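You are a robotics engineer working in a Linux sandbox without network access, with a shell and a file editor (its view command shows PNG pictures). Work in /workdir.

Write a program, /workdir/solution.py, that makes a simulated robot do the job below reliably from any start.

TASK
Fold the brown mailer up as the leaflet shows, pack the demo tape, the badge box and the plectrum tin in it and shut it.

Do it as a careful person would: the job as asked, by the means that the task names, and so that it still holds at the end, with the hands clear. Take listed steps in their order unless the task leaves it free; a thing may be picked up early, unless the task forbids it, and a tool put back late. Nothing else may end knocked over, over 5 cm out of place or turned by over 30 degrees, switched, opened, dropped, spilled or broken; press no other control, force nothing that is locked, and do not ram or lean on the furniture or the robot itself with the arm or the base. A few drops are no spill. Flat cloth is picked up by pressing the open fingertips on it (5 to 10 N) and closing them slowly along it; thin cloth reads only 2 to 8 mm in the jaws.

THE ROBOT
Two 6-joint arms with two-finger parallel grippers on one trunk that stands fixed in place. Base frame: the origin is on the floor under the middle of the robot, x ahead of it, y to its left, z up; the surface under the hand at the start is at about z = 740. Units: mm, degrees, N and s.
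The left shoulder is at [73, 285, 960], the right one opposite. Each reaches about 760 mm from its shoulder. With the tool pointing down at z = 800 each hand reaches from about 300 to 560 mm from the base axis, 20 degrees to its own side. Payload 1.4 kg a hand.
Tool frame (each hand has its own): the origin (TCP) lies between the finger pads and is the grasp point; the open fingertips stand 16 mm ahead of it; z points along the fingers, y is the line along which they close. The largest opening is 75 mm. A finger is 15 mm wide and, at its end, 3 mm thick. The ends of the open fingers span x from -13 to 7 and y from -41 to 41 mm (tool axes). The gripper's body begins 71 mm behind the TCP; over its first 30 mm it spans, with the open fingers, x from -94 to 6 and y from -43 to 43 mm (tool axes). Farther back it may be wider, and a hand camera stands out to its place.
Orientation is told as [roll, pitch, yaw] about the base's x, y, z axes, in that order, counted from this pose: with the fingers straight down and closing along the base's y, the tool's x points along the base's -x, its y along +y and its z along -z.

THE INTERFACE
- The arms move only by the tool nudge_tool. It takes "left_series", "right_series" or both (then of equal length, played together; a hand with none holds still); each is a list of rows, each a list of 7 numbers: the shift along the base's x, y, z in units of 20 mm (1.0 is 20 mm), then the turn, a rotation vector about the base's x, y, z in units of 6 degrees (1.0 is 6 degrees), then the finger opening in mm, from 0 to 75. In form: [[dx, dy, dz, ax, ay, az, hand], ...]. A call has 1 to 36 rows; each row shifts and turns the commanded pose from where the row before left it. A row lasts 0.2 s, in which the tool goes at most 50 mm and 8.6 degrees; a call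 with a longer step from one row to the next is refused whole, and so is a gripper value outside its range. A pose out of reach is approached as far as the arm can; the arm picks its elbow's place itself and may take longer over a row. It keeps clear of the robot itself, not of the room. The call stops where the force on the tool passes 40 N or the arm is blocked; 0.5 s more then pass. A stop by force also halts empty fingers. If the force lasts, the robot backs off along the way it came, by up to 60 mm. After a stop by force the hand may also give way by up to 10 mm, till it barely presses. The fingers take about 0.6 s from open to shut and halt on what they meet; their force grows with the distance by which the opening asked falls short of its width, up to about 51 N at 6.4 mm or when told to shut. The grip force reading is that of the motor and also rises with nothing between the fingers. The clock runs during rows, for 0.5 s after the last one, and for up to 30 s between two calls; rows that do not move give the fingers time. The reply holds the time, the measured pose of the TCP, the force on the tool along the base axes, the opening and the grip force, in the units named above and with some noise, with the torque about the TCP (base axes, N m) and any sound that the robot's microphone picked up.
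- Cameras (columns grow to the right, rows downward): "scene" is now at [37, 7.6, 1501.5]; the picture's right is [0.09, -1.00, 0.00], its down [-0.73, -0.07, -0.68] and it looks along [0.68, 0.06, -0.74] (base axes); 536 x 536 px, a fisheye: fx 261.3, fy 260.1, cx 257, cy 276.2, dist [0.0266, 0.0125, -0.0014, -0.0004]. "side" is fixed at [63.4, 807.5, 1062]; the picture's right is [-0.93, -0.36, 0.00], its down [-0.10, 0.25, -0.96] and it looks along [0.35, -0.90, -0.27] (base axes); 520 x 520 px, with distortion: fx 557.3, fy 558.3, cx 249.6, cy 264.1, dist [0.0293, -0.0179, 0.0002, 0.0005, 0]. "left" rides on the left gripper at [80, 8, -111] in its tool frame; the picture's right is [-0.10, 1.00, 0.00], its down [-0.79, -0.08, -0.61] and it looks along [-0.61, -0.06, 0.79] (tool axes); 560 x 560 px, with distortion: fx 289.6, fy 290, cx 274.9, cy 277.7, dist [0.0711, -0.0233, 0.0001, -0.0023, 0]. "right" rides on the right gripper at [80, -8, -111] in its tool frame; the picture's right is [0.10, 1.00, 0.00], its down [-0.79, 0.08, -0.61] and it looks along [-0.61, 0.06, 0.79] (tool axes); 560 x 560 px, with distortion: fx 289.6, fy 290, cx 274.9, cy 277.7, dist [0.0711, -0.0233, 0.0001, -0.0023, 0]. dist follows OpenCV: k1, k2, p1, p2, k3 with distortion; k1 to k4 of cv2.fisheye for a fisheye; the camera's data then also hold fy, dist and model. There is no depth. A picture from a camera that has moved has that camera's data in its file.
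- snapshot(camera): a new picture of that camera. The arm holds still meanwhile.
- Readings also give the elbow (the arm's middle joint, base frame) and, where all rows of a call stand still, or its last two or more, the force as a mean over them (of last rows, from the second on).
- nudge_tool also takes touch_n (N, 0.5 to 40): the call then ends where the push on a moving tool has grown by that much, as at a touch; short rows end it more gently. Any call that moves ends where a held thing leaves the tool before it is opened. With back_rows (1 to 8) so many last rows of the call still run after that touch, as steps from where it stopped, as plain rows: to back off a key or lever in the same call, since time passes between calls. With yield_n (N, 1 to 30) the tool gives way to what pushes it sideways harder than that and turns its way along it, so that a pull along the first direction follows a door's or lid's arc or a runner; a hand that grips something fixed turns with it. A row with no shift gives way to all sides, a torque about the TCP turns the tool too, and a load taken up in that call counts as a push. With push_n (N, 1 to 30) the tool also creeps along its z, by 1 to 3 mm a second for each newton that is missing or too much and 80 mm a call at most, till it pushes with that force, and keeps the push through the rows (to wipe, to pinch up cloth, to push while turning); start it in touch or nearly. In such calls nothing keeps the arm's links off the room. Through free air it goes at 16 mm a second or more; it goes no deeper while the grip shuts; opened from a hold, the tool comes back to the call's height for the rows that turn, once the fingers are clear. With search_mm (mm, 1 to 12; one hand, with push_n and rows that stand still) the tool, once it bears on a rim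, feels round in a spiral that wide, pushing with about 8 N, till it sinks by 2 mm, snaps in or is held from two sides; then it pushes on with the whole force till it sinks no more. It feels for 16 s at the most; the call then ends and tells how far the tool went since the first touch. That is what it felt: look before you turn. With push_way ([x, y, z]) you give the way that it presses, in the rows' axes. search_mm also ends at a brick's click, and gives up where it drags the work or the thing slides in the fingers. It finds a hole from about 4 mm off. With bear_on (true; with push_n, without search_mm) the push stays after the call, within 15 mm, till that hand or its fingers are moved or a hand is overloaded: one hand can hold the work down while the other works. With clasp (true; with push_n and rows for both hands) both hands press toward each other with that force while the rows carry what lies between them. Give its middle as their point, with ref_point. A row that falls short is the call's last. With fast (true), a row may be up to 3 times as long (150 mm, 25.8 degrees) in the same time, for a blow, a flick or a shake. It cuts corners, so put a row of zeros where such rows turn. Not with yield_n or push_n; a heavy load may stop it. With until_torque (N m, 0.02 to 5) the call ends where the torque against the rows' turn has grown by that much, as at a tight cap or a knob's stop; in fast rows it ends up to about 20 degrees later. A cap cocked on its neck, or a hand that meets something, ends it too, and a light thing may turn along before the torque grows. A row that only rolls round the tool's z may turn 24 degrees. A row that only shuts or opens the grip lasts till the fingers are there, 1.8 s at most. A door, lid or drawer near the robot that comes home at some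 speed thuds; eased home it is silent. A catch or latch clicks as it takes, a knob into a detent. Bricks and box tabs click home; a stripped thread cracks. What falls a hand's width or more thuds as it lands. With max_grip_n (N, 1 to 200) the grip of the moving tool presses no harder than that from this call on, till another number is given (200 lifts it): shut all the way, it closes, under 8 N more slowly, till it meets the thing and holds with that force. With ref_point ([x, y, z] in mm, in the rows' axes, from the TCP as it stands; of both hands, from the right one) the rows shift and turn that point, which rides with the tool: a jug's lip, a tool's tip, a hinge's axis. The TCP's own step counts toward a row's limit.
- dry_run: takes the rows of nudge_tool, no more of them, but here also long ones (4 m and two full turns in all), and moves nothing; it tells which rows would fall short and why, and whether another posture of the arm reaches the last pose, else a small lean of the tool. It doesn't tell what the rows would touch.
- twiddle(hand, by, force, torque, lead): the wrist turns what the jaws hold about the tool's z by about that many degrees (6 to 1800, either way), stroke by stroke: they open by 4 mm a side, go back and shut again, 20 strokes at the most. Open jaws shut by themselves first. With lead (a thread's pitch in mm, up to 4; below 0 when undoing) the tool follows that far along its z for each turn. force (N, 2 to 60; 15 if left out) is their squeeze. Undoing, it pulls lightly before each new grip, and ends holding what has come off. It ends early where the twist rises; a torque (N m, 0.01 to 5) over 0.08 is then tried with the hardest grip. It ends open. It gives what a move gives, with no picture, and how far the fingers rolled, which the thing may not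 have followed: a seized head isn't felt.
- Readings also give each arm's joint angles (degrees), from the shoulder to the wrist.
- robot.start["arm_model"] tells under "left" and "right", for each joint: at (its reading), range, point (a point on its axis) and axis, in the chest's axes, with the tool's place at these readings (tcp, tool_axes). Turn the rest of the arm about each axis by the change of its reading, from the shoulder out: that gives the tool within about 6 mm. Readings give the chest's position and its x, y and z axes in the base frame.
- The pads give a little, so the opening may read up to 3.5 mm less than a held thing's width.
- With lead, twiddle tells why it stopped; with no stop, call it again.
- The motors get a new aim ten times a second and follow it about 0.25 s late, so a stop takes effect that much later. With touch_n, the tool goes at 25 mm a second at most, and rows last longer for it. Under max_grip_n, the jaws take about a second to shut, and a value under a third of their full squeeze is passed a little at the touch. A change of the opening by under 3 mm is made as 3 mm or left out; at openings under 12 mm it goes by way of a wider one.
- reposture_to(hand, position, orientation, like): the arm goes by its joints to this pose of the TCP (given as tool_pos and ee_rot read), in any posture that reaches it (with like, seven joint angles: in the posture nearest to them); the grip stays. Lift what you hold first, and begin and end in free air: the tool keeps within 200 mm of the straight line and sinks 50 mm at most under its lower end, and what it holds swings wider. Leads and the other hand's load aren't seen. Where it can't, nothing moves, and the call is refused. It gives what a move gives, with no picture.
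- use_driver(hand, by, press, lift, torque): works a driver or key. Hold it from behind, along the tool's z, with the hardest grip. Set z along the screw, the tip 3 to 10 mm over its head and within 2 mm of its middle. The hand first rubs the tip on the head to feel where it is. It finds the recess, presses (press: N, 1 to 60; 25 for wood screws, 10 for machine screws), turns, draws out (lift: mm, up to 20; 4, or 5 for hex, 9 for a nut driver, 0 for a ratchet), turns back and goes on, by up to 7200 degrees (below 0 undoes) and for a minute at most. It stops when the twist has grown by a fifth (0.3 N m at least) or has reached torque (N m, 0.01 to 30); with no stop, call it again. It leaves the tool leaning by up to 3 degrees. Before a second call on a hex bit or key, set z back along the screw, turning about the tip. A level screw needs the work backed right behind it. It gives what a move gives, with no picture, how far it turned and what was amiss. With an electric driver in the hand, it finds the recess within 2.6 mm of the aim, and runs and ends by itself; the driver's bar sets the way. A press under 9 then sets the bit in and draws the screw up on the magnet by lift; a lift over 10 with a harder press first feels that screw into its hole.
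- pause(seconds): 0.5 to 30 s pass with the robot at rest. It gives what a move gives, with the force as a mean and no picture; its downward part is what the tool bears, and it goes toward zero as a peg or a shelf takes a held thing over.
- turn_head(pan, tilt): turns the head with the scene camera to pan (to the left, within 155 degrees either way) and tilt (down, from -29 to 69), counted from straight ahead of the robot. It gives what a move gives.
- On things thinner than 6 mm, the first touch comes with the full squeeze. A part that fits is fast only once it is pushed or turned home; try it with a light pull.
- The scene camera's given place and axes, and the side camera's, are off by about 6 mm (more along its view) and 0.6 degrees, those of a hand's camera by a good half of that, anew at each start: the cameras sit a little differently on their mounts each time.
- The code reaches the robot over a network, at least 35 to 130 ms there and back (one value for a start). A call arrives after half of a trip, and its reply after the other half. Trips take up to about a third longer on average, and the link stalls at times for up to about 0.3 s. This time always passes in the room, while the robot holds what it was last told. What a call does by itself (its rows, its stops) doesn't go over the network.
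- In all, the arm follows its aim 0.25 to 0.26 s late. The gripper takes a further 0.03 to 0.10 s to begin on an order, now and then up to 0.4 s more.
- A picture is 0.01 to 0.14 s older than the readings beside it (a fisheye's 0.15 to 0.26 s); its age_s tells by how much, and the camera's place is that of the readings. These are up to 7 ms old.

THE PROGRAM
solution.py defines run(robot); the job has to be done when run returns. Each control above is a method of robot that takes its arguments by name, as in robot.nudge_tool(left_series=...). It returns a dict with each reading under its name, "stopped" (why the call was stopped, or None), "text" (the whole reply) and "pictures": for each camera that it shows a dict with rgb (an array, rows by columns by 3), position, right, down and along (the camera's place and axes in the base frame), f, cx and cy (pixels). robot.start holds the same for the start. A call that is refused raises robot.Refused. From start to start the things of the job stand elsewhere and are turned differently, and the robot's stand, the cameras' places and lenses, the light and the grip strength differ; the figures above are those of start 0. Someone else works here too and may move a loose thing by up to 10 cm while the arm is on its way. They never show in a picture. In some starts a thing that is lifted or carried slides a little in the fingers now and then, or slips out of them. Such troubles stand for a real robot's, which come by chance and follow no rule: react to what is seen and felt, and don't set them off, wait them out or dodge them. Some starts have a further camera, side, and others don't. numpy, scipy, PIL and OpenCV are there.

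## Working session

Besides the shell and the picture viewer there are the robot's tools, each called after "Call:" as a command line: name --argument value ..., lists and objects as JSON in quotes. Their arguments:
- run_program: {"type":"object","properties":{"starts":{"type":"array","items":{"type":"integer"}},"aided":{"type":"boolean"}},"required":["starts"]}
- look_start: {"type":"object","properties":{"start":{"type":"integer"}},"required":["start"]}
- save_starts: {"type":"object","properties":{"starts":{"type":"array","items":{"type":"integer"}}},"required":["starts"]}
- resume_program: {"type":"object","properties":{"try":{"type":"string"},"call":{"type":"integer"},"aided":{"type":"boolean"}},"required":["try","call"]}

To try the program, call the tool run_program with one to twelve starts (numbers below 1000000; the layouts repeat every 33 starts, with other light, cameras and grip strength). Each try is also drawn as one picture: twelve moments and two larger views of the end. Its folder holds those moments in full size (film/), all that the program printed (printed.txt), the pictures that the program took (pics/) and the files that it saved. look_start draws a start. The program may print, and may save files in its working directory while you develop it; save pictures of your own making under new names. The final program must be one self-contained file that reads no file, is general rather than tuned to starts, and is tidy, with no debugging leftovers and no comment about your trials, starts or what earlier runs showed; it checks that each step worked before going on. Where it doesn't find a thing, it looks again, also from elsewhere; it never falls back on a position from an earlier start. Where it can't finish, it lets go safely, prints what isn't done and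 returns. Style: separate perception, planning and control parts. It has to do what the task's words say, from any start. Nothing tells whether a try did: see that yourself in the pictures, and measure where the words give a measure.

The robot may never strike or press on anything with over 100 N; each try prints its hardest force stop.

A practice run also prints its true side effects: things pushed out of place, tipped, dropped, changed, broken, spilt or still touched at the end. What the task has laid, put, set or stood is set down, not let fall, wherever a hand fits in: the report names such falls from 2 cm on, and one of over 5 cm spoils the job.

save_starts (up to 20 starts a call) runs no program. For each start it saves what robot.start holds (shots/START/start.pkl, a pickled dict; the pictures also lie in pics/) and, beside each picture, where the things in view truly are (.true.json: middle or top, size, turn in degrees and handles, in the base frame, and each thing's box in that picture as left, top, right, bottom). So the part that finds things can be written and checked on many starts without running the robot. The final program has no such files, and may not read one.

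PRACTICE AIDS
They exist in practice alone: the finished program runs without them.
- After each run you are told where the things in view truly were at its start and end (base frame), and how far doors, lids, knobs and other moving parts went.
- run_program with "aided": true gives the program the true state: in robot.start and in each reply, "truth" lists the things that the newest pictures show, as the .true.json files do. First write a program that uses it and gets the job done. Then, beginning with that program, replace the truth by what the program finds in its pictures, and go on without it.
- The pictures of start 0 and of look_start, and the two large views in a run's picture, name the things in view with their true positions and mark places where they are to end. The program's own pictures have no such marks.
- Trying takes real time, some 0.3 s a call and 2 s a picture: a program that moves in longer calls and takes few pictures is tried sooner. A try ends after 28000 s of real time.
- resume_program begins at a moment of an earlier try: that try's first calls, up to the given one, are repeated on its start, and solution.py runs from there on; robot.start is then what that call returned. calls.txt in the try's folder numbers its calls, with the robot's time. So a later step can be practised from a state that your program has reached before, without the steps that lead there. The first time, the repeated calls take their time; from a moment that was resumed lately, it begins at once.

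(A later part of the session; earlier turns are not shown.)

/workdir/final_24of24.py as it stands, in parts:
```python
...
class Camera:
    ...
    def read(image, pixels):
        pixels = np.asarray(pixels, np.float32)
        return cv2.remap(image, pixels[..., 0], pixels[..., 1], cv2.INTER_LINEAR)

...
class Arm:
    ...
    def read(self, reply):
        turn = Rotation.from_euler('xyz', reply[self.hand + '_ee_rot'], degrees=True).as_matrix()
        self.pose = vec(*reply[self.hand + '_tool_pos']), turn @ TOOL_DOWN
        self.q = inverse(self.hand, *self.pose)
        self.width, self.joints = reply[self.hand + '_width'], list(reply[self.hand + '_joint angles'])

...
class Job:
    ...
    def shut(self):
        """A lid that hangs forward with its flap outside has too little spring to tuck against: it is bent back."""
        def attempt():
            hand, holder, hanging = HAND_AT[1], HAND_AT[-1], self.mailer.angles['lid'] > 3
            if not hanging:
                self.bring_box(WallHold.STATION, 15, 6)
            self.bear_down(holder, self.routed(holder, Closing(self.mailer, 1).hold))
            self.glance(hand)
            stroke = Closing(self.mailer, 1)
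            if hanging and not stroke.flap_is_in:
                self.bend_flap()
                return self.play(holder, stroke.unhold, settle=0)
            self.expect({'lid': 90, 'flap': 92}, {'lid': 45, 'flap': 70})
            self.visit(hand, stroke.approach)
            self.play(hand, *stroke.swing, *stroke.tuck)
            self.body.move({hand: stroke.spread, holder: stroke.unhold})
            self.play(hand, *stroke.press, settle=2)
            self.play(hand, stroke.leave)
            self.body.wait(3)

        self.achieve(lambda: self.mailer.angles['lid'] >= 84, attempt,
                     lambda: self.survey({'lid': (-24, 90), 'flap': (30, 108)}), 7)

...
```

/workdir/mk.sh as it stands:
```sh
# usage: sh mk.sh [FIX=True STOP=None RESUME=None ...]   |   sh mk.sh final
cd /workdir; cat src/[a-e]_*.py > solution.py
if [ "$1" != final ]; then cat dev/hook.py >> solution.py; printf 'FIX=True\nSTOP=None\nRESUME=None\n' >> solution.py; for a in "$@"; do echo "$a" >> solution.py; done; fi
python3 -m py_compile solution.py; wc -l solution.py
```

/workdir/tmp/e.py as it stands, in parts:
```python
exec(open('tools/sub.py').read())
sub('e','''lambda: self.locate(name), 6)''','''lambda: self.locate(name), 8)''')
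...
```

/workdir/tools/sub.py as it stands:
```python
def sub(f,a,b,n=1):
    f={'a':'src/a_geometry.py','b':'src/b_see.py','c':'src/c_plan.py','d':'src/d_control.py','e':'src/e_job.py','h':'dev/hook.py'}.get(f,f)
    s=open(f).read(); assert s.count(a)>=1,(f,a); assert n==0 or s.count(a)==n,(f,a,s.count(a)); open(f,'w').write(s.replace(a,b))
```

```bash
cd /workdir && grep -n -E "TRIES|next\(|iter\(|self\.achieve\(|tries|^import|^from" src/*.py | cut -c1-190; sed -n 1,30p src/a_geometry.py
```

```text
src/a_geometry.py:7:import copy
src/a_geometry.py:8:import itertools
src/a_geometry.py:9:import math
src/a_geometry.py:10:import re
src/a_geometry.py:11:from contextlib import contextmanager, suppress
src/a_geometry.py:12:from dataclasses import dataclass, field, replace
src/a_geometry.py:13:from functools import partial
src/a_geometry.py:15:import cv2
src/a_geometry.py:16:import numpy as np
src/a_geometry.py:17:from scipy.spatial import cKDTree
src/a_geometry.py:18:from scipy.spatial.distance import cdist
src/a_geometry.py:19:from scipy.spatial.transform import Rotation
src/c_plan.py:82:    return next((way for way in shifted if rating(way) > 8), None) or max(shifted, key=rating)
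src/e_job.py:9:    TRIES = 4
src/e_job.py:138:        for attempt in range(self.TRIES):
src/e_job.py:178:    def achieve(self, done, attempt, look, tries=TRIES):
src/e_job.py:180:        for _ in range(tries):
src/e_job.py:187:            raise Trouble(f'it did not work in {tries} attempts')
src/e_job.py:194:        crease = next(iter(ranges))
src/e_job.py:195:        self.achieve(lambda: self.mailer.angles[crease] >= least, prepared_attempt, lambda: self.survey(ranges))
src/e_job.py:227:        for _ in range(self.TRIES):
src/e_job.py:278:        self.achieve(parked, attempt, lambda: self.locate(name), 8)
src/e_job.py:310:        self.achieve(packed, attempt, look, 8)
src/e_job.py:329:        self.achieve(lambda: self.is_at(station, 22, 8), shove, self.survey, 14)
src/e_job.py:341:        self.achieve(lambda: self.is_at(station, distance, turn), drag, self.survey, 6)
src/e_job.py:348:            stroke = FrontFold(self.mailer, self.side, next(forces))
src/e_job.py:363:        forces, ears = iter((19, 21, 24, 24)), {('front ear', s): (-48, 12) for s in BOX_SIDES}
src/e_job.py:415:        self.achieve(lambda: min(self.mailer.angles[ear] for ear in ranges) >= 72, prepared_attempt,
src/e_job.py:454:        self.achieve(lambda: side in self.locked and self.mailer.angles['outer', side] > 75, attempt,
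src/e_job.py:472:                stroke = LidLift(self.mailer, side, next(tops))
src/e_job.py:479:        tops = iter((17, 23, 29, 29))
src/e_job.py:533:        self.achieve(lambda: self.mailer.angles['lid'] >= 84, attempt,
"""Fold the brown mailer, pack the demo tape, the badge box and the plectrum tin in it, and shut it.

The file has five parts: geometry, perception, planning, control and the job itself.
Lengths are in mm, angles in degrees, forces in N and torques in N m, all in the base frame
unless a name says otherwise.
"""
import copy
import itertools
import math
import re
from contextlib import contextmanager, suppress
from dataclasses import dataclass, field, replace
from functools import partial

import cv2
import numpy as np
from scipy.spatial import cKDTree
from scipy.spatial.distance import cdist
from scipy.spatial.transform import Rotation

# ======================================================================================
# Geometry: rotations, the arms, the mailer and the things to pack
# ======================================================================================


def vec(*values):
    return np.array(values, float)


def unit(v):
```

```bash
cd /workdir && sed -n '1,12p;132,142p;343,366p' src/e_job.py
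```

```text
# ======================================================================================
# The job: each step is tried, looked at and, if need be, tried again
# ======================================================================================


class Job:
    TRIES = 4

    def __init__(self, robot):
        self.body = Body(robot)
        return scene, fit.mailer if fit.share >= FAIR_FIT else None

    def find_bearings(self):
        """Find the flat blank, and use it as a chart to learn where the hands and the cameras truly are."""
        self.body.call('turn_head', pan=0, tilt=62)
        (scene, blank), shots = self.find_blank(), []
        for attempt in range(self.TRIES):
            if blank is None:
                self.body.call('turn_head', pan=0, tilt=58 - 3 * attempt)
                scene, blank = self.find_blank()
                continue
    def fold_front(self):
        def attempt():
            hand, holder = HAND_AT[self.side], HAND_AT[-self.side]
            self.bear_down(holder, self.routed(holder, FrontFold(self.mailer, self.side).hold))
            self.glance(holder, hand)
            stroke = FrontFold(self.mailer, self.side, next(forces))
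            self.visit(hand, stroke.approach, settle=0)
            for _ in range(6 if self.mailer.angles['front'] < 15 else 0):
                self.play(hand, stroke.catch)
                self.play(hand, stroke.lift, settle=0)
                caught = stroke.edge_caught(self.arms[hand].finger(stroke.lift[-1].pad))
                self.play(hand, stroke.lower if caught else stroke.start_over, settle=0)
                if caught:
                    break
            self.expect({'front': 89, **dict.fromkeys(ears, -25)})
            self.play(hand, *stroke.fold)
            self.body.wait(3)
            self.play(hand, stroke.leave)
            self.lift_off(holder)

        forces, ears = iter((19, 21, 24, 24)), {('front ear', s): (-48, 12) for s in BOX_SIDES}
        self.achieve_fold(attempt, {'front': (0, 108), **ears}, 80, self.bring_blank)

    def fold_back(self):
```

```bash
cd /workdir && python3 - <<'EOF'
exec(open('tools/sub.py').read())
sub('e', '''class Job:
    TRIES = 4
''', '''def rising(*values):
    """A value for each attempt in turn; the last one serves for all further attempts."""
    return itertools.chain(values, itertools.repeat(values[-1]))


class Job:
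    LOOKS = 4
    TRIES = 7
''')
sub('e', 'for attempt in range(self.TRIES):', 'for attempt in range(self.LOOKS):')
sub('e', 'for _ in range(self.TRIES):', 'for _ in range(self.LOOKS):')
sub('e', 'iter((19, 21, 24, 24))', 'rising(19, 21, 24)')
sub('e', 'iter((17, 23, 29, 29))', 'rising(17, 23, 29)')
sub('e', "'flap': (30, 108)}), 7)", "'flap': (30, 108)}))")
sub('e', "drag, self.survey, 6)", "drag, self.survey)")
EOF
sh mk.sh final; awk 'length>120' solution.py; grep -n "rising\b" solution.py; diff final_24of24.py solution.py; timeout 300 python3 tools/fake.py 99 3 | tail -2
```

```text
2416 solution.py
1865:def rising(*values):
2226:        forces, ears = rising(19, 21, 24), {('front ear', s): (-48, 12) for s in BOX_SIDES}
2342:        tops = rising(17, 23, 29)
1864a1865,1869
> def rising(*values):
>     """A value for each attempt in turn; the last one serves for all further attempts."""
>     return itertools.chain(values, itertools.repeat(values[-1]))
> 
> 
1866c1871,1872
<     TRIES = 4
---
>     LOOKS = 4
>     TRIES = 7
1995c2001
<         for attempt in range(self.TRIES):
---
>         for attempt in range(self.LOOKS):
2084c2090
<         for _ in range(self.TRIES):
---
>         for _ in range(self.LOOKS):
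2198c2204
<         self.achieve(lambda: self.is_at(station, distance, turn), drag, self.survey, 6)
---
>         self.achieve(lambda: self.is_at(station, distance, turn), drag, self.survey)
2220c2226
<         forces, ears = iter((19, 21, 24, 24)), {('front ear', s): (-48, 12) for s in BOX_SIDES}
---
>         forces, ears = rising(19, 21, 24), {('front ear', s): (-48, 12) for s in BOX_SIDES}
2336c2342
<         tops = iter((17, 23, 29, 29))
---
>         tops = rising(17, 23, 29)
2391c2397
<                      lambda: self.survey({'lid': (-24, 90), 'flap': (30, 108)}), 7)
---
>                      lambda: self.survey({'lid': (-24, 90), 'flap': (30, 108)}))
shut the lid 809 308 17.2
start 3 809
```

Call:
run_program --starts '[129,130,131,132,157,158,159,160]' --aided false

```text
start 129: the program ran to its end; ended at 955 s after 479 calls; force stops 1, the hardest at 40 N; side effects: none; picture: runs/114_start129/film.png
truly, at the start (base frame, mm): brown mailer middle [302.0, 21.0, 741.0], turned -56.0 degrees; demo tape middle [454.0, 337.0, 775.0], turned -40.0 degrees; brown mailer inside top [306.0, 23.0, 743.0], turned -56.0 degrees; badge box middle [261.0, -300.0, 749.0], turned 160.0 degrees; plectrum tin middle [359.0, -360.0, 748.0], turned 34.0 degrees; brown mailer left back ear middle [316.0, 166.0, 741.0], turned to 0.0 degrees (shut 90.0, open 0.0); brown mailer back wall middle [380.0, 73.0, 741.0], turned to -0.0 degrees (shut 90.0, open 0.0); brown mailer left outer wall middle [232.0, 127.0, 741.0], turned to -0.0 degrees (shut 90.0, open 0.0); brown mailer left wall top middle [210.0, 160.0, 741.0], turned to 0.0 degrees (shut 90.0, open 0.0); brown mailer left lid wing middle [396.0, 212.0, 741.0], turned to 0.0 degrees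 (shut 90.0, open 0.0); brown mailer lid middle [456.0, 123.0, 741.0], turned to -0.0 degrees (shut 90.0, open 0.0); brown mailer left inner wall middle [188.0, 193.0, 741.0], turned to 0.0 degrees (shut 90.0, open 0.0); brown mailer right front ear middle [288.0, -124.0, 741.0], turned to -0.0 degrees (shut 90.0, open 0.0); brown mailer right inner wall middle [417.0, -151.0, 741.0], turned to 0.0 degrees (shut 90.0, open 0.0); brown mailer left front ear middle [164.0, 64.0, 741.0], turned to -0.0 degrees (shut 90.0, open 0.0); brown mailer right wall top middle [395.0, -118.0, 741.0], turned to 0.0 degrees (shut 90.0, open 0.0)
truly, at the end (base frame, mm): brown mailer middle [416.0, 0.0, 741.0], turned -89.0 degrees; demo tape middle [446.0, 1.0, 778.0], turned -89.0 degrees; brown mailer inside top [420.0, 0.0, 743.0], turned -89.0 degrees; badge box middle [402.0, -31.0, 752.0], turned -179.0 degrees; plectrum tin middle [401.0, 28.0, 751.0], turned 1.0 degrees; brown mailer left wall top middle [414.0, 87.0, 815.0], turned to 89.3 degrees (shut 90.0, open 0.0); brown mailer right wall top middle [418.0, -88.0, 815.0], turned to 88.3 degrees (shut 90.0, open 0.0)
truly, parts that move: brown mailer left back ear turns from 90 (shut) to 0 (open) degrees: 0 at the start, -25.3 to 151.3 on the way, 89.5 at the end; brown mailer back wall turns from 90 (shut) to 0 (open) degrees: -0 at the start, -0.1 to 147.3 on the way, 91 at the end; brown mailer left outer wall turns from 90 (shut) to 0 (open) degrees: -0 at the start, -0.3 to 90.3 on the way, 89.6 at the end; brown mailer left wall top turns from 90 (shut) to 0 (open) degrees: 0 at the start, -0.5 to 99 on the way, 89.3 at the end; brown mailer left lid wing turns from 90 (shut) to 0 (open) degrees: 0 at the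 start, -1.9 to 172 on the way, 98.6 at the end; brown mailer lid turns from 90 (shut) to 0 (open) degrees: -0 at the start, -90.3 to 89.2 on the way, 88.9 at the end; brown mailer left inner wall turns from 90 (shut) to 0 (open) degrees: 0 at the start, -0.2 to 109.8 on the way, 90.1 at the end; brown mailer right front ear turns from 90 (shut) to 0 (open) degrees: -0 at the start, -74.7 to 152 on the way, 89.5 at the end
The mailer is folded, packed and shut.

start 130: the program ran to its end; ended at 909 s after 469 calls; force stops 1, the hardest at 40 N; side effects: none; picture: runs/114_start130/film.png
truly, at the start (base frame, mm): brown mailer middle [425.0, -23.0, 741.0], turned -86.0 degrees; demo tape middle [535.0, 317.0, 775.0], turned -55.0 degrees; brown mailer inside top [429.0, -23.0, 743.0], turned -86.0 degrees; badge box middle [358.0, -341.0, 749.0], turned 90.0 degrees; plectrum tin middle [563.0, -209.0, 748.0], turned 96.0 degrees; brown mailer left front ear middle [326.0, 82.0, 741.0], turned to -0.0 degrees (shut 90.0, open 0.0); brown mailer right front ear middle [342.0, -142.0, 741.0], turned to -0.0 degrees (shut 90.0, open 0.0); brown mailer front wall middle [333.0, -30.0, 741.0], turned to -0.0 degrees (shut 90.0, open 0.0); brown mailer right inner wall middle [441.0, -229.0, 741.0], turned to 0.0 degrees (shut 90.0, open 0.0); brown mailer right wall top middle [438.0, -190.0, 741.0], turned to 0.0 degrees (shut 90.0, open 0.0); brown mailer right outer wall middle [435.0, -150.0, 741.0], turned to -0.0 degrees (shut 90.0, open 0.0); brown mailer left outer wall middle [416.0, 104.0, 741.0], turned to -0.0 degrees (shut 90.0, open 0.0); brown mailer left wall top middle [413.0, 144.0, 741.0], turned to 0.0 degrees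 (shut 90.0, open 0.0); brown mailer left inner wall middle [410.0, 183.0, 741.0], turned to 0.0 degrees (shut 90.0, open 0.0); brown mailer right back ear middle [525.0, -129.0, 741.0], turned to 0.0 degrees (shut 90.0, open 0.0); brown mailer left back ear middle [508.0, 96.0, 741.0], turned to 0.0 degrees (shut 90.0, open 0.0)
truly, at the end (base frame, mm): brown mailer middle [425.0, 3.0, 741.0], turned -90.0 degrees; demo tape middle [455.0, 3.0, 778.0], turned -90.0 degrees; brown mailer inside top [429.0, 3.0, 743.0], turned -90.0 degrees; badge box middle [410.0, -29.0, 752.0], turned 179.0 degrees; plectrum tin middle [411.0, 29.0, 751.0], turned -1.0 degrees; brown mailer left wall top middle [426.0, 90.0, 815.0], turned to 88.7 degrees (shut 90.0, open 0.0); brown mailer right wall top middle [425.0, -85.0, 815.0], turned to 87.4 degrees (shut 90.0, open 0.0)
truly, parts that move: brown mailer left front ear turns from 90 (shut) to 0 (open) degrees: -0 at the start, -69.3 to 152.9 on the way, 89.5 at the end; brown mailer right front ear turns from 90 (shut) to 0 (open) degrees: -0 at the start, -69.3 to 152.9 on the way, 89.5 at the end; brown mailer front wall turns from 90 (shut) to 0 (open) degrees: -0 at the start, -0 to 158.6 on the way, 89.3 at the end; brown mailer right inner wall turns from 90 (shut) to 0 (open) degrees: 0 at the start, 0 to 106.9 on the way, 92 at the end; brown mailer right wall top turns from 90 (shut) to 0 (open) degrees: 0 at the start, -0.4 to 99.4 on the way, 87.4 at the end; brown mailer right outer wall turns from 90 (shut) to 0 (open) degrees: -0 at the start, -1.4 to 90.3 on the way, 89.6 at the end; brown mailer left outer wall turns from 90 (shut) to 0 (open) degrees: -0 at the start, -2.2 to 90.3 on the way, 89.6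 at the end; brown mailer left wall top turns from 90 (shut) to 0 (open) degrees: 0 at the start, -0.5 to 99.3 on the way, 88.7 at the end
The mailer is folded, packed and shut.

start 131: the program ran to its end; ended at 921 s after 471 calls; force stops 0; side effects: none; picture: runs/114_start131/film.png
truly, at the start (base frame, mm): brown mailer middle [345.0, -134.0, 741.0], turned -171.0 degrees; demo tape middle [282.0, 204.0, 775.0], turned -56.0 degrees; brown mailer inside top [345.0, -138.0, 743.0], turned -171.0 degrees; badge box middle [186.0, -470.0, 749.0], turned 175.0 degrees; plectrum tin middle [405.0, -522.0, 748.0], turned -153.0 degrees; brown mailer right lid wing middle [269.0, -333.0, 741.0], turned to 0.0 degrees (shut 90.0, open 0.0); brown mailer front wall middle [329.0, -43.0, 741.0], turned to 0.0 degrees (shut 90.0, open 0.0); brown mailer right front ear middle [218.0, -62.0, 741.0], turned to -0.0 degrees (shut 90.0, open 0.0); brown mailer lid middle [375.0, -316.0, 741.0], turned to -0.0 degrees (shut 90.0, open 0.0); brown mailer tuck flap middle [389.0, -403.0, 741.0], turned to -0.0 degrees (shut 90.0, open 0.0); brown mailer right back ear middle [248.0, -243.0, 741.0], turned to 0.0 degrees (shut 90.0, open 0.0); brown mailer right outer wall middle [219.0, -155.0, 741.0], turned to -0.0 degrees (shut 90.0, open 0.0); brown mailer right wall top middle [179.0, -162.0, 741.0], turned to 0.0 degrees (shut 90.0, open 0.0); brown mailer back wall middle [360.0, -226.0, 741.0], turned to -0.0 degrees (shut 90.0, open 0.0); brown mailer left front ear middle [441.0, -25.0, 741.0], turned to -0.0 degrees (shut 90.0, open 0.0); brown mailer right inner wall middle [141.0, -168.0, 741.0], turned to 0.0 degrees (shut 90.0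, open 0.0)
truly, at the end (base frame, mm): brown mailer middle [423.0, -5.0, 741.0], turned -90.0 degrees; demo tape middle [452.0, -5.0, 778.0], turned -90.0 degrees; brown mailer inside top [427.0, -5.0, 743.0], turned -90.0 degrees; plectrum tin middle [410.0, 22.0, 751.0], turned -180.0 degrees; brown mailer right wall top middle [424.0, -93.0, 815.0], turned to 88.0 degrees (shut 90.0, open 0.0); brown mailer left wall top middle [423.0, 83.0, 814.0], turned to 92.6 degrees (shut 90.0, open 0.0)
truly, parts that move: brown mailer right lid wing turns from 90 (shut) to 0 (open) degrees: 0 at the start, -1.9 to 170.8 on the way, 98.1 at the end; brown mailer front wall turns from 90 (shut) to 0 (open) degrees: 0 at the start, -0.2 to 159.2 on the way, 89.3 at the end; brown mailer right front ear turns from 90 (shut) to 0 (open) degrees: -0 at the start, -71.1 to 152 on the way, 89.5 at the end; brown mailer lid turns from 90 (shut) to 0 (open) degrees: -0 at the start, -90 to 89.4 on the way, 89.2 at the end; brown mailer tuck flap turns from 90 (shut) to 0 (open) degrees: -0 at the start, -1.2 to 110.3 on the way, 90.5 at the end; brown mailer right back ear turns from 90 (shut) to 0 (open) degrees: 0 at the start, -24.6 to 151.9 on the way, 89.5 at the end; brown mailer right outer wall turns from 90 (shut) to 0 (open) degrees: -0 at the start, -0 to 90.3 on the way, 89.6 at the end; brown mailer right wall top turns from 90 (shut) to 0 (open) degrees: 0 at the start, -0.4 to 99.4 on the way, 88 at the end
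The mailer is folded, packed and shut.

start 132: the program ran to its end; ended at 929 s after 461 calls; force stops 0; side effects: none; picture: runs/114_start132/film.png
truly, at the start (base frame, mm): brown mailer middle [351.0, -104.0, 741.0], turned -109.0 degrees; demo tape middle [315.0, 322.0, 775.0], turned -53.0 degrees; brown mailer inside top [354.0, -105.0, 743.0], turned -109.0 degrees; badge box middle [414.0, -403.0, 749.0], turned -108.0 degrees; plectrum tin middle [431.0, -503.0, 748.0], turned -37.0 degrees; brown mailer left front ear middle [300.0, 32.0, 741.0], turned to -0.0 degrees (shut 90.0, open 0.0); brown mailer front wall middle [263.0, -74.0, 741.0], turned to 0.0 degrees (shut 90.0, open 0.0); brown mailer left outer wall middle [392.0, 17.0, 741.0], turned to -0.0 degrees (shut 90.0, open 0.0); brown mailer left wall top middle [405.0, 54.0, 741.0], turned to 0.0 degrees (shut 90.0, open 0.0); brown mailer right inner wall middle [284.0, -299.0, 741.0], turned to 0.0 degrees (shut 90.0, open 0.0); brown mailer left inner wall middle [417.0, 92.0, 741.0], turned to 0.0 degrees (shut 90.0, open 0.0); brown mailer right wall top middle [296.0, -262.0, 741.0], turned to 0.0 degrees (shut 90.0, open 0.0); brown mailer right outer wall middle [309.0, -224.0, 741.0], turned to -0.0 degrees (shut 90.0, open 0.0); brown mailer right front ear middle [227.0, -181.0, 741.0], turned to -0.0 degrees (shut 90.0, open 0.0); brown mailer left back ear middle [474.0, -27.0, 741.0], turned to 0.0 degrees (shut 90.0, open 0.0); brown mailer right back ear middle [401.0, -240.0, 741.0], turned to 0.0 degrees (shut 90.0, open 0.0)
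truly, at the end (base frame, mm): brown mailer middle [424.0, -2.0, 741.0], turned -89.0 degrees; demo tape middle [451.0, -4.0, 778.0], turned -89.0 degrees; brown mailer inside top [428.0, -2.0, 743.0], turned -89.0 degrees; badge box middle [410.0, -35.0, 752.0], turned 1.0 degrees; plectrum tin middle [408.0, 24.0, 751.0], turned 1.0 degrees; brown mailer right wall top middle [425.0, -90.0, 815.0], turned to 88.9 degrees (shut 90.0, open 0.0); brown mailer left wall top middle [423.0, 86.0, 815.0], turned to 87.4 degrees (shut 90.0, open 0.0)
truly, parts that move: brown mailer left front ear turns from 90 (shut) to 0 (open) degrees: -0 at the start, -69.1 to 151.9 on the way, 89.5 at the end; brown mailer front wall turns from 90 (shut) to 0 (open) degrees: 0 at the start, 0 to 158.6 on the way, 89.3 at the end; brown mailer left outer wall turns from 90 (shut) to 0 (open) degrees: -0 at the start, -2.7 to 90.3 on the way, 89.6 at the end; brown mailer left wall top turns from 90 (shut) to 0 (open) degrees: 0 at the start, -0.4 to 99.1 on the way, 87.4 at the end; brown mailer right inner wall turns from 90 (shut) to 0 (open) degrees: 0 at the start, -0.5 to 110 on the way, 90.5 at the end; brown mailer left inner wall turns from 90 (shut) to 0 (open) degrees: 0 at the start, 0 to 111 on the way, 92 at the end; brown mailer right wall top turns from 90 (shut) to 0 (open) degrees: 0 at the start, -0.5 to 98.7 on the way, 88.9 at the end; brown mailer right outer wall turns from 90 (shut) to 0 (open) degrees: -0 at the start, -0.1 to 90.3 on the way, 89.6 at the end
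The mailer is folded, packed and shut.

start 157: the program ran to its end; ended at 863 s after 449 calls; force stops 0; side effects: none; picture: runs/114_start157/film.png
truly, at the start (base frame, mm): brown mailer middle [440.0, 27.0, 741.0], turned -48.0 degrees; demo tape middle [471.0, 370.0, 775.0], turned -91.0 degrees; brown mailer inside top [443.0, 29.0, 743.0], turned -48.0 degrees; badge box middle [550.0, -248.0, 749.0], turned -151.0 degrees; plectrum tin middle [439.0, -346.0, 748.0], turned 109.0 degrees; brown mailer left wall top middle [329.0, 152.0, 741.0], turned to 0.0 degrees (shut 90.0, open 0.0); brown mailer left outer wall middle [355.0, 122.0, 741.0], turned to -0.0 degrees (shut 90.0, open 0.0); brown mailer left inner wall middle [303.0, 181.0, 741.0], turned to 0.0 degrees (shut 90.0, open 0.0); brown mailer left front ear middle [297.0, 50.0, 741.0], turned to -0.0 degrees (shut 90.0, open 0.0); brown mailer front wall middle [371.0, -35.0, 741.0], turned to 0.0 degrees (shut 90.0, open 0.0); brown mailer right front ear middle [446.0, -118.0, 741.0], turned to -0.0 degrees (shut 90.0, open 0.0); brown mailer left back ear middle [434.0, 172.0, 741.0], turned to 0.0 degrees (shut 90.0, open 0.0); brown mailer right outer wall middle [525.0, -69.0, 741.0], turned to -0.0 degrees (shut 90.0, open 0.0); brown mailer back wall middle [510.0, 89.0, 741.0], turned to -0.0 degrees (shut 90.0, open 0.0); brown mailer right wall top middle [551.0, -98.0, 741.0], turned to 0.0 degrees (shut 90.0, open 0.0); brown mailer left lid wing middle [507.0, 229.0, 741.0], turned to 0.0 degrees (shut 90.0, open 0.0)
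truly, at the end (base frame, mm): brown mailer middle [421.0, -2.0, 741.0], turned -89.0 degrees; demo tape middle [449.0, 0.0, 778.0], turned -88.0 degrees; brown mailer inside top [425.0, -2.0, 743.0], turned -89.0 degrees; badge box middle [411.0, -33.0, 752.0], turned -179.0 degrees; plectrum tin middle [408.0, 27.0, 751.0], turned -178.0 degrees; brown mailer right wall top middle [423.0, -90.0, 815.0], turned to 89.4 degrees (shut 90.0, open 0.0); brown mailer left wall top middle [420.0, 86.0, 814.0], turned to 91.0 degrees (shut 90.0, open 0.0)
truly, parts that move: brown mailer left wall top turns from 90 (shut) to 0 (open) degrees: 0 at the start, -0.6 to 99.4 on the way, 91 at the end; brown mailer left outer wall turns from 90 (shut) to 0 (open) degrees: -0 at the start, -0.6 to 90.3 on the way, 89.6 at the end; brown mailer left inner wall turns from 90 (shut) to 0 (open) degrees: 0 at the start, -0.1 to 103.7 on the way, 88.4 at the end; brown mailer left front ear turns from 90 (shut) to 0 (open) degrees: -0 at the start, -71.5 to 151.9 on the way, 89.5 at the end; brown mailer front wall turns from 90 (shut) to 0 (open) degrees: 0 at the start, 0 to 159.3 on the way, 89.3 at the end; brown mailer right front ear turns from 90 (shut) to 0 (open) degrees: -0 at the start, -71.5 to 152.7 on the way, 89.5 at the end; brown mailer left back ear turns from 90 (shut) to 0 (open) degrees: 0 at the start, -25.9 to 151.8 on the way, 90 at the end; brown mailer right outer wall turns from 90 (shut) to 0 (open) degrees: -0 at the start, -0.1 to 90.3 on the way, 89.6 at the end
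The mailer is folded, packed and shut.

start 158: the program ran to its end; ended at 921 s after 460 calls; force stops 0; side effects: none; picture: runs/114_start158/film.png
truly, at the start (base frame, mm): brown mailer middle [325.0, -2.0, 741.0], turned -42.0 degrees; demo tape middle [333.0, 432.0, 775.0], turned -89.0 degrees; brown mailer inside top [328.0, 1.0, 743.0], turned -42.0 degrees; badge box middle [252.0, -240.0, 749.0], turned 19.0 degrees; plectrum tin middle [536.0, -248.0, 748.0], turned -59.0 degrees; brown mailer left outer wall middle [230.0, 83.0, 741.0], turned to -0.0 degrees (shut 90.0, open 0.0); brown mailer left wall top middle [200.0, 109.0, 741.0], turned to 0.0 degrees (shut 90.0, open 0.0); brown mailer left back ear middle [301.0, 142.0, 741.0], turned to 0.0 degrees (shut 90.0, open 0.0); brown mailer right front ear middle [349.0, -145.0, 741.0], turned to -0.0 degrees (shut 90.0, open 0.0); brown mailer front wall middle [264.0, -71.0, 741.0], turned to 0.0 degrees (shut 90.0, open 0.0); brown mailer left inner wall middle [170.0, 135.0, 741.0], turned to 0.0 degrees (shut 90.0, open 0.0); brown mailer left front ear middle [180.0, 4.0, 741.0], turned to -0.0 degrees (shut 90.0, open 0.0); brown mailer back wall middle [387.0, 68.0, 741.0], turned to -0.0 degrees (shut 90.0, open 0.0); brown mailer right outer wall middle [420.0, -86.0, 741.0], turned to -0.0 degrees (shut 90.0, open 0.0); brown mailer left lid wing middle [367.0, 207.0, 741.0], turned to 0.0 degrees (shut 90.0, open 0.0); brown mailer right wall top middle [450.0, -113.0, 741.0], turned to 0.0 degrees (shut 90.0, open 0.0)
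truly, at the end (base frame, mm): brown mailer middle [422.0, 3.0, 741.0], turned -90.0 degrees; demo tape middle [448.0, 1.0, 778.0], turned -90.0 degrees; brown mailer inside top [426.0, 3.0, 743.0], turned -90.0 degrees; badge box middle [406.0, -24.0, 752.0], turned -1.0 degrees; plectrum tin middle [408.0, 32.0, 751.0], turned 0.0 degrees; brown mailer right wall top middle [422.0, -84.0, 815.0], turned to 88.3 degrees (shut 90.0, open 0.0); brown mailer left wall top middle [422.0, 91.0, 814.0], turned to 91.7 degrees (shut 90.0, open 0.0)
truly, parts that move: brown mailer left outer wall turns from 90 (shut) to 0 (open) degrees: -0 at the start, -1.2 to 90.4 on the way, 89.6 at the end; brown mailer left wall top turns from 90 (shut) to 0 (open) degrees: 0 at the start, -0.4 to 99.2 on the way, 91.7 at the end; brown mailer left back ear turns from 90 (shut) to 0 (open) degrees: 0 at the start, -28.3 to 151 on the way, 90 at the end; brown mailer right front ear turns from 90 (shut) to 0 (open) degrees: -0 at the start, -71.3 to 152.2 on the way, 89.5 at the end; brown mailer front wall turns from 90 (shut) to 0 (open) degrees: 0 at the start, 0 to 159.3 on the way, 89.3 at the end; brown mailer left inner wall turns from 90 (shut) to 0 (open) degrees: 0 at the start, 0 to 100.7 on the way, 87.7 at the end; brown mailer left front ear turns from 90 (shut) to 0 (open) degrees: -0 at the start, -71.3 to 152.7 on the way, 89.5 at the end; brown mailer back wall turns from 90 (shut) to 0 (open) degrees: -0 at the start, -0 to 148.6 on the way, 91 at the end
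The mailer is folded, packed and shut.

start 159: the program ran to its end; ended at 927 s after 458 calls; force stops 0; side effects: none; picture: runs/114_start159/film.png
truly, at the start (base frame, mm): brown mailer middle [381.0, -121.0, 741.0], turned -113.0 degrees; demo tape middle [394.0, 293.0, 775.0], turned -104.0 degrees; brown mailer inside top [385.0, -122.0, 743.0], turned -113.0 degrees; badge box middle [386.0, -531.0, 749.0], turned 6.0 degrees; plectrum tin middle [445.0, -375.0, 748.0], turned 95.0 degrees; brown mailer left front ear middle [341.0, 19.0, 741.0], turned to -0.0 degrees (shut 90.0, open 0.0); brown mailer front wall middle [296.0, -84.0, 741.0], turned to -0.0 degrees (shut 90.0, open 0.0); brown mailer right wall top middle [315.0, -274.0, 741.0], turned to 0.0 degrees (shut 90.0, open 0.0); brown mailer right inner wall middle [300.0, -310.0, 741.0], turned to 0.0 degrees (shut 90.0, open 0.0); brown mailer right outer wall middle [331.0, -238.0, 741.0], turned to -0.0 degrees (shut 90.0, open 0.0); brown mailer left outer wall middle [431.0, -3.0, 741.0], turned to -0.0 degrees (shut 90.0, open 0.0); brown mailer right front ear middle [252.0, -188.0, 741.0], turned to -0.0 degrees (shut 90.0, open 0.0); brown mailer left wall top middle [447.0, 33.0, 741.0], turned to 0.0 degrees (shut 90.0, open 0.0); brown mailer right back ear middle [421.0, -260.0, 741.0], turned to 0.0 degrees (shut 90.0, open 0.0); brown mailer left inner wall middle [462.0, 69.0, 741.0], turned to 0.0 degrees (shut 90.0, open 0.0); brown mailer left back ear middle [509.0, -53.0, 741.0], turned to 0.0 degrees (shut 90.0, open 0.0)
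truly, at the end (base frame, mm): brown mailer middle [416.0, 6.0, 741.0], turned -89.0 degrees; demo tape middle [446.0, 8.0, 778.0], turned -89.0 degrees; brown mailer inside top [420.0, 6.0, 743.0], turned -89.0 degrees; badge box middle [402.0, -25.0, 752.0], turned 1.0 degrees; plectrum tin middle [403.0, 35.0, 751.0], turned 1.0 degrees; brown mailer left wall top middle [415.0, 93.0, 814.0], turned to 93.2 degrees (shut 90.0, open 0.0); brown mailer right wall top middle [417.0, -82.0, 815.0], turned to 87.6 degrees (shut 90.0, open 0.0)
truly, parts that move: brown mailer left front ear turns from 90 (shut) to 0 (open) degrees: -0 at the start, -73.6 to 153.3 on the way, 89.5 at the end; brown mailer front wall turns from 90 (shut) to 0 (open) degrees: -0 at the start, -0 to 160 on the way, 89.3 at the end; brown mailer right wall top turns from 90 (shut) to 0 (open) degrees: 0 at the start, -0.5 to 99.6 on the way, 87.6 at the end; brown mailer right inner wall turns from 90 (shut) to 0 (open) degrees: 0 at the start, -0.5 to 106.4 on the way, 91.8 at the end; brown mailer right outer wall turns from 90 (shut) to 0 (open) degrees: -0 at the start, -1.4 to 90.3 on the way, 89.6 at the end; brown mailer left outer wall turns from 90 (shut) to 0 (open) degrees: -0 at the start, -1.4 to 90.3 on the way, 89.6 at the end; brown mailer right front ear turns from 90 (shut) to 0 (open) degrees: -0 at the start, -73.6 to 152.5 on the way, 89.5 at the end; brown mailer left wall top turns from 90 (shut) to 0 (open) degrees: 0 at the start, -0.5 to 99.4 on the way, 93.2 at the end
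The mailer is folded, packed and shut.

start 160: the program ran to its end; ended at 929 s after 486 calls; force stops 0; side effects: none; picture: runs/114_start160/film.png
truly, at the start (base frame, mm): brown mailer middle [275.0, -23.0, 741.0], turned -101.0 degrees; demo tape middle [333.0, 278.0, 775.0], turned -95.0 degrees; brown mailer inside top [278.0, -23.0, 743.0], turned -101.0 degrees; badge box middle [290.0, -343.0, 749.0], turned -31.0 degrees; plectrum tin middle [635.0, -273.0, 748.0], turned -30.0 degrees; brown mailer left outer wall middle [300.0, 102.0, 741.0], turned to -0.0 degrees (shut 90.0, open 0.0); brown mailer left wall top middle [308.0, 141.0, 741.0], turned to 0.0 degrees (shut 90.0, open 0.0); brown mailer left back ear middle [387.0, 70.0, 741.0], turned to 0.0 degrees (shut 90.0, open 0.0); brown mailer right back ear middle [342.0, -151.0, 741.0], turned to 0.0 degrees (shut 90.0, open 0.0); brown mailer left inner wall middle [315.0, 180.0, 741.0], turned to 0.0 degrees (shut 90.0, open 0.0); brown mailer right wall top middle [241.0, -187.0, 741.0], turned to 0.0 degrees (shut 90.0, open 0.0); brown mailer right inner wall middle [234.0, -225.0, 741.0], turned to 0.0 degrees (shut 90.0, open 0.0); brown mailer right outer wall middle [249.0, -148.0, 741.0], turned to 0.0 degrees (shut 90.0, open 0.0); brown mailer left front ear middle [207.0, 106.0, 741.0], turned to -0.0 degrees (shut 90.0, open 0.0); brown mailer right lid wing middle [434.0, -164.0, 741.0], turned to 0.0 degrees (shut 90.0, open 0.0); brown mailer back wall middle [366.0, -41.0, 741.0], turned to 0.0 degrees (shut 90.0, open 0.0)
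truly, at the end (base frame, mm): brown mailer middle [425.0, 1.0, 741.0], turned -90.0 degrees; demo tape middle [456.0, 6.0, 778.0], turned -90.0 degrees; brown mailer inside top [429.0, 1.0, 743.0], turned -90.0 degrees; badge box middle [410.0, -30.0, 752.0], turned -1.0 degrees; plectrum tin middle [416.0, 29.0, 751.0], turned 0.0 degrees; brown mailer right wall top middle [424.0, -86.0, 815.0], turned to 89.1 degrees (shut 90.0, open 0.0); brown mailer left wall top middle [425.0, 89.0, 815.0], turned to 88.4 degrees (shut 90.0, open 0.0)
truly, parts that move: brown mailer left outer wall turns from 90 (shut) to 0 (open) degrees: -0 at the start, -1.5 to 90.3 on the way, 89.6 at the end; brown mailer left wall top turns from 90 (shut) to 0 (open) degrees: 0 at the start, -0.6 to 99.2 on the way, 88.4 at the end; brown mailer left back ear turns from 90 (shut) to 0 (open) degrees: 0 at the start, -13.3 to 151.5 on the way, 89.5 at the end; brown mailer right back ear turns from 90 (shut) to 0 (open) degrees: 0 at the start, -32.4 to 151.8 on the way, 89.5 at the end; brown mailer left inner wall turns from 90 (shut) to 0 (open) degrees: 0 at the start, 0 to 107.7 on the way, 91.1 at the end; brown mailer right wall top turns from 90 (shut) to 0 (open) degrees: 0 at the start, -0.5 to 99 on the way, 89.1 at the end; brown mailer right inner wall turns from 90 (shut) to 0 (open) degrees: 0 at the start, -0.2 to 110 on the way, 90.4 at the end; brown mailer right outer wall turns from 90 (shut) to 0 (open) degrees: 0 at the start, -1 to 90.3 on the way, 89.6 at the end
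The mailer is folded, packed and shut.
```

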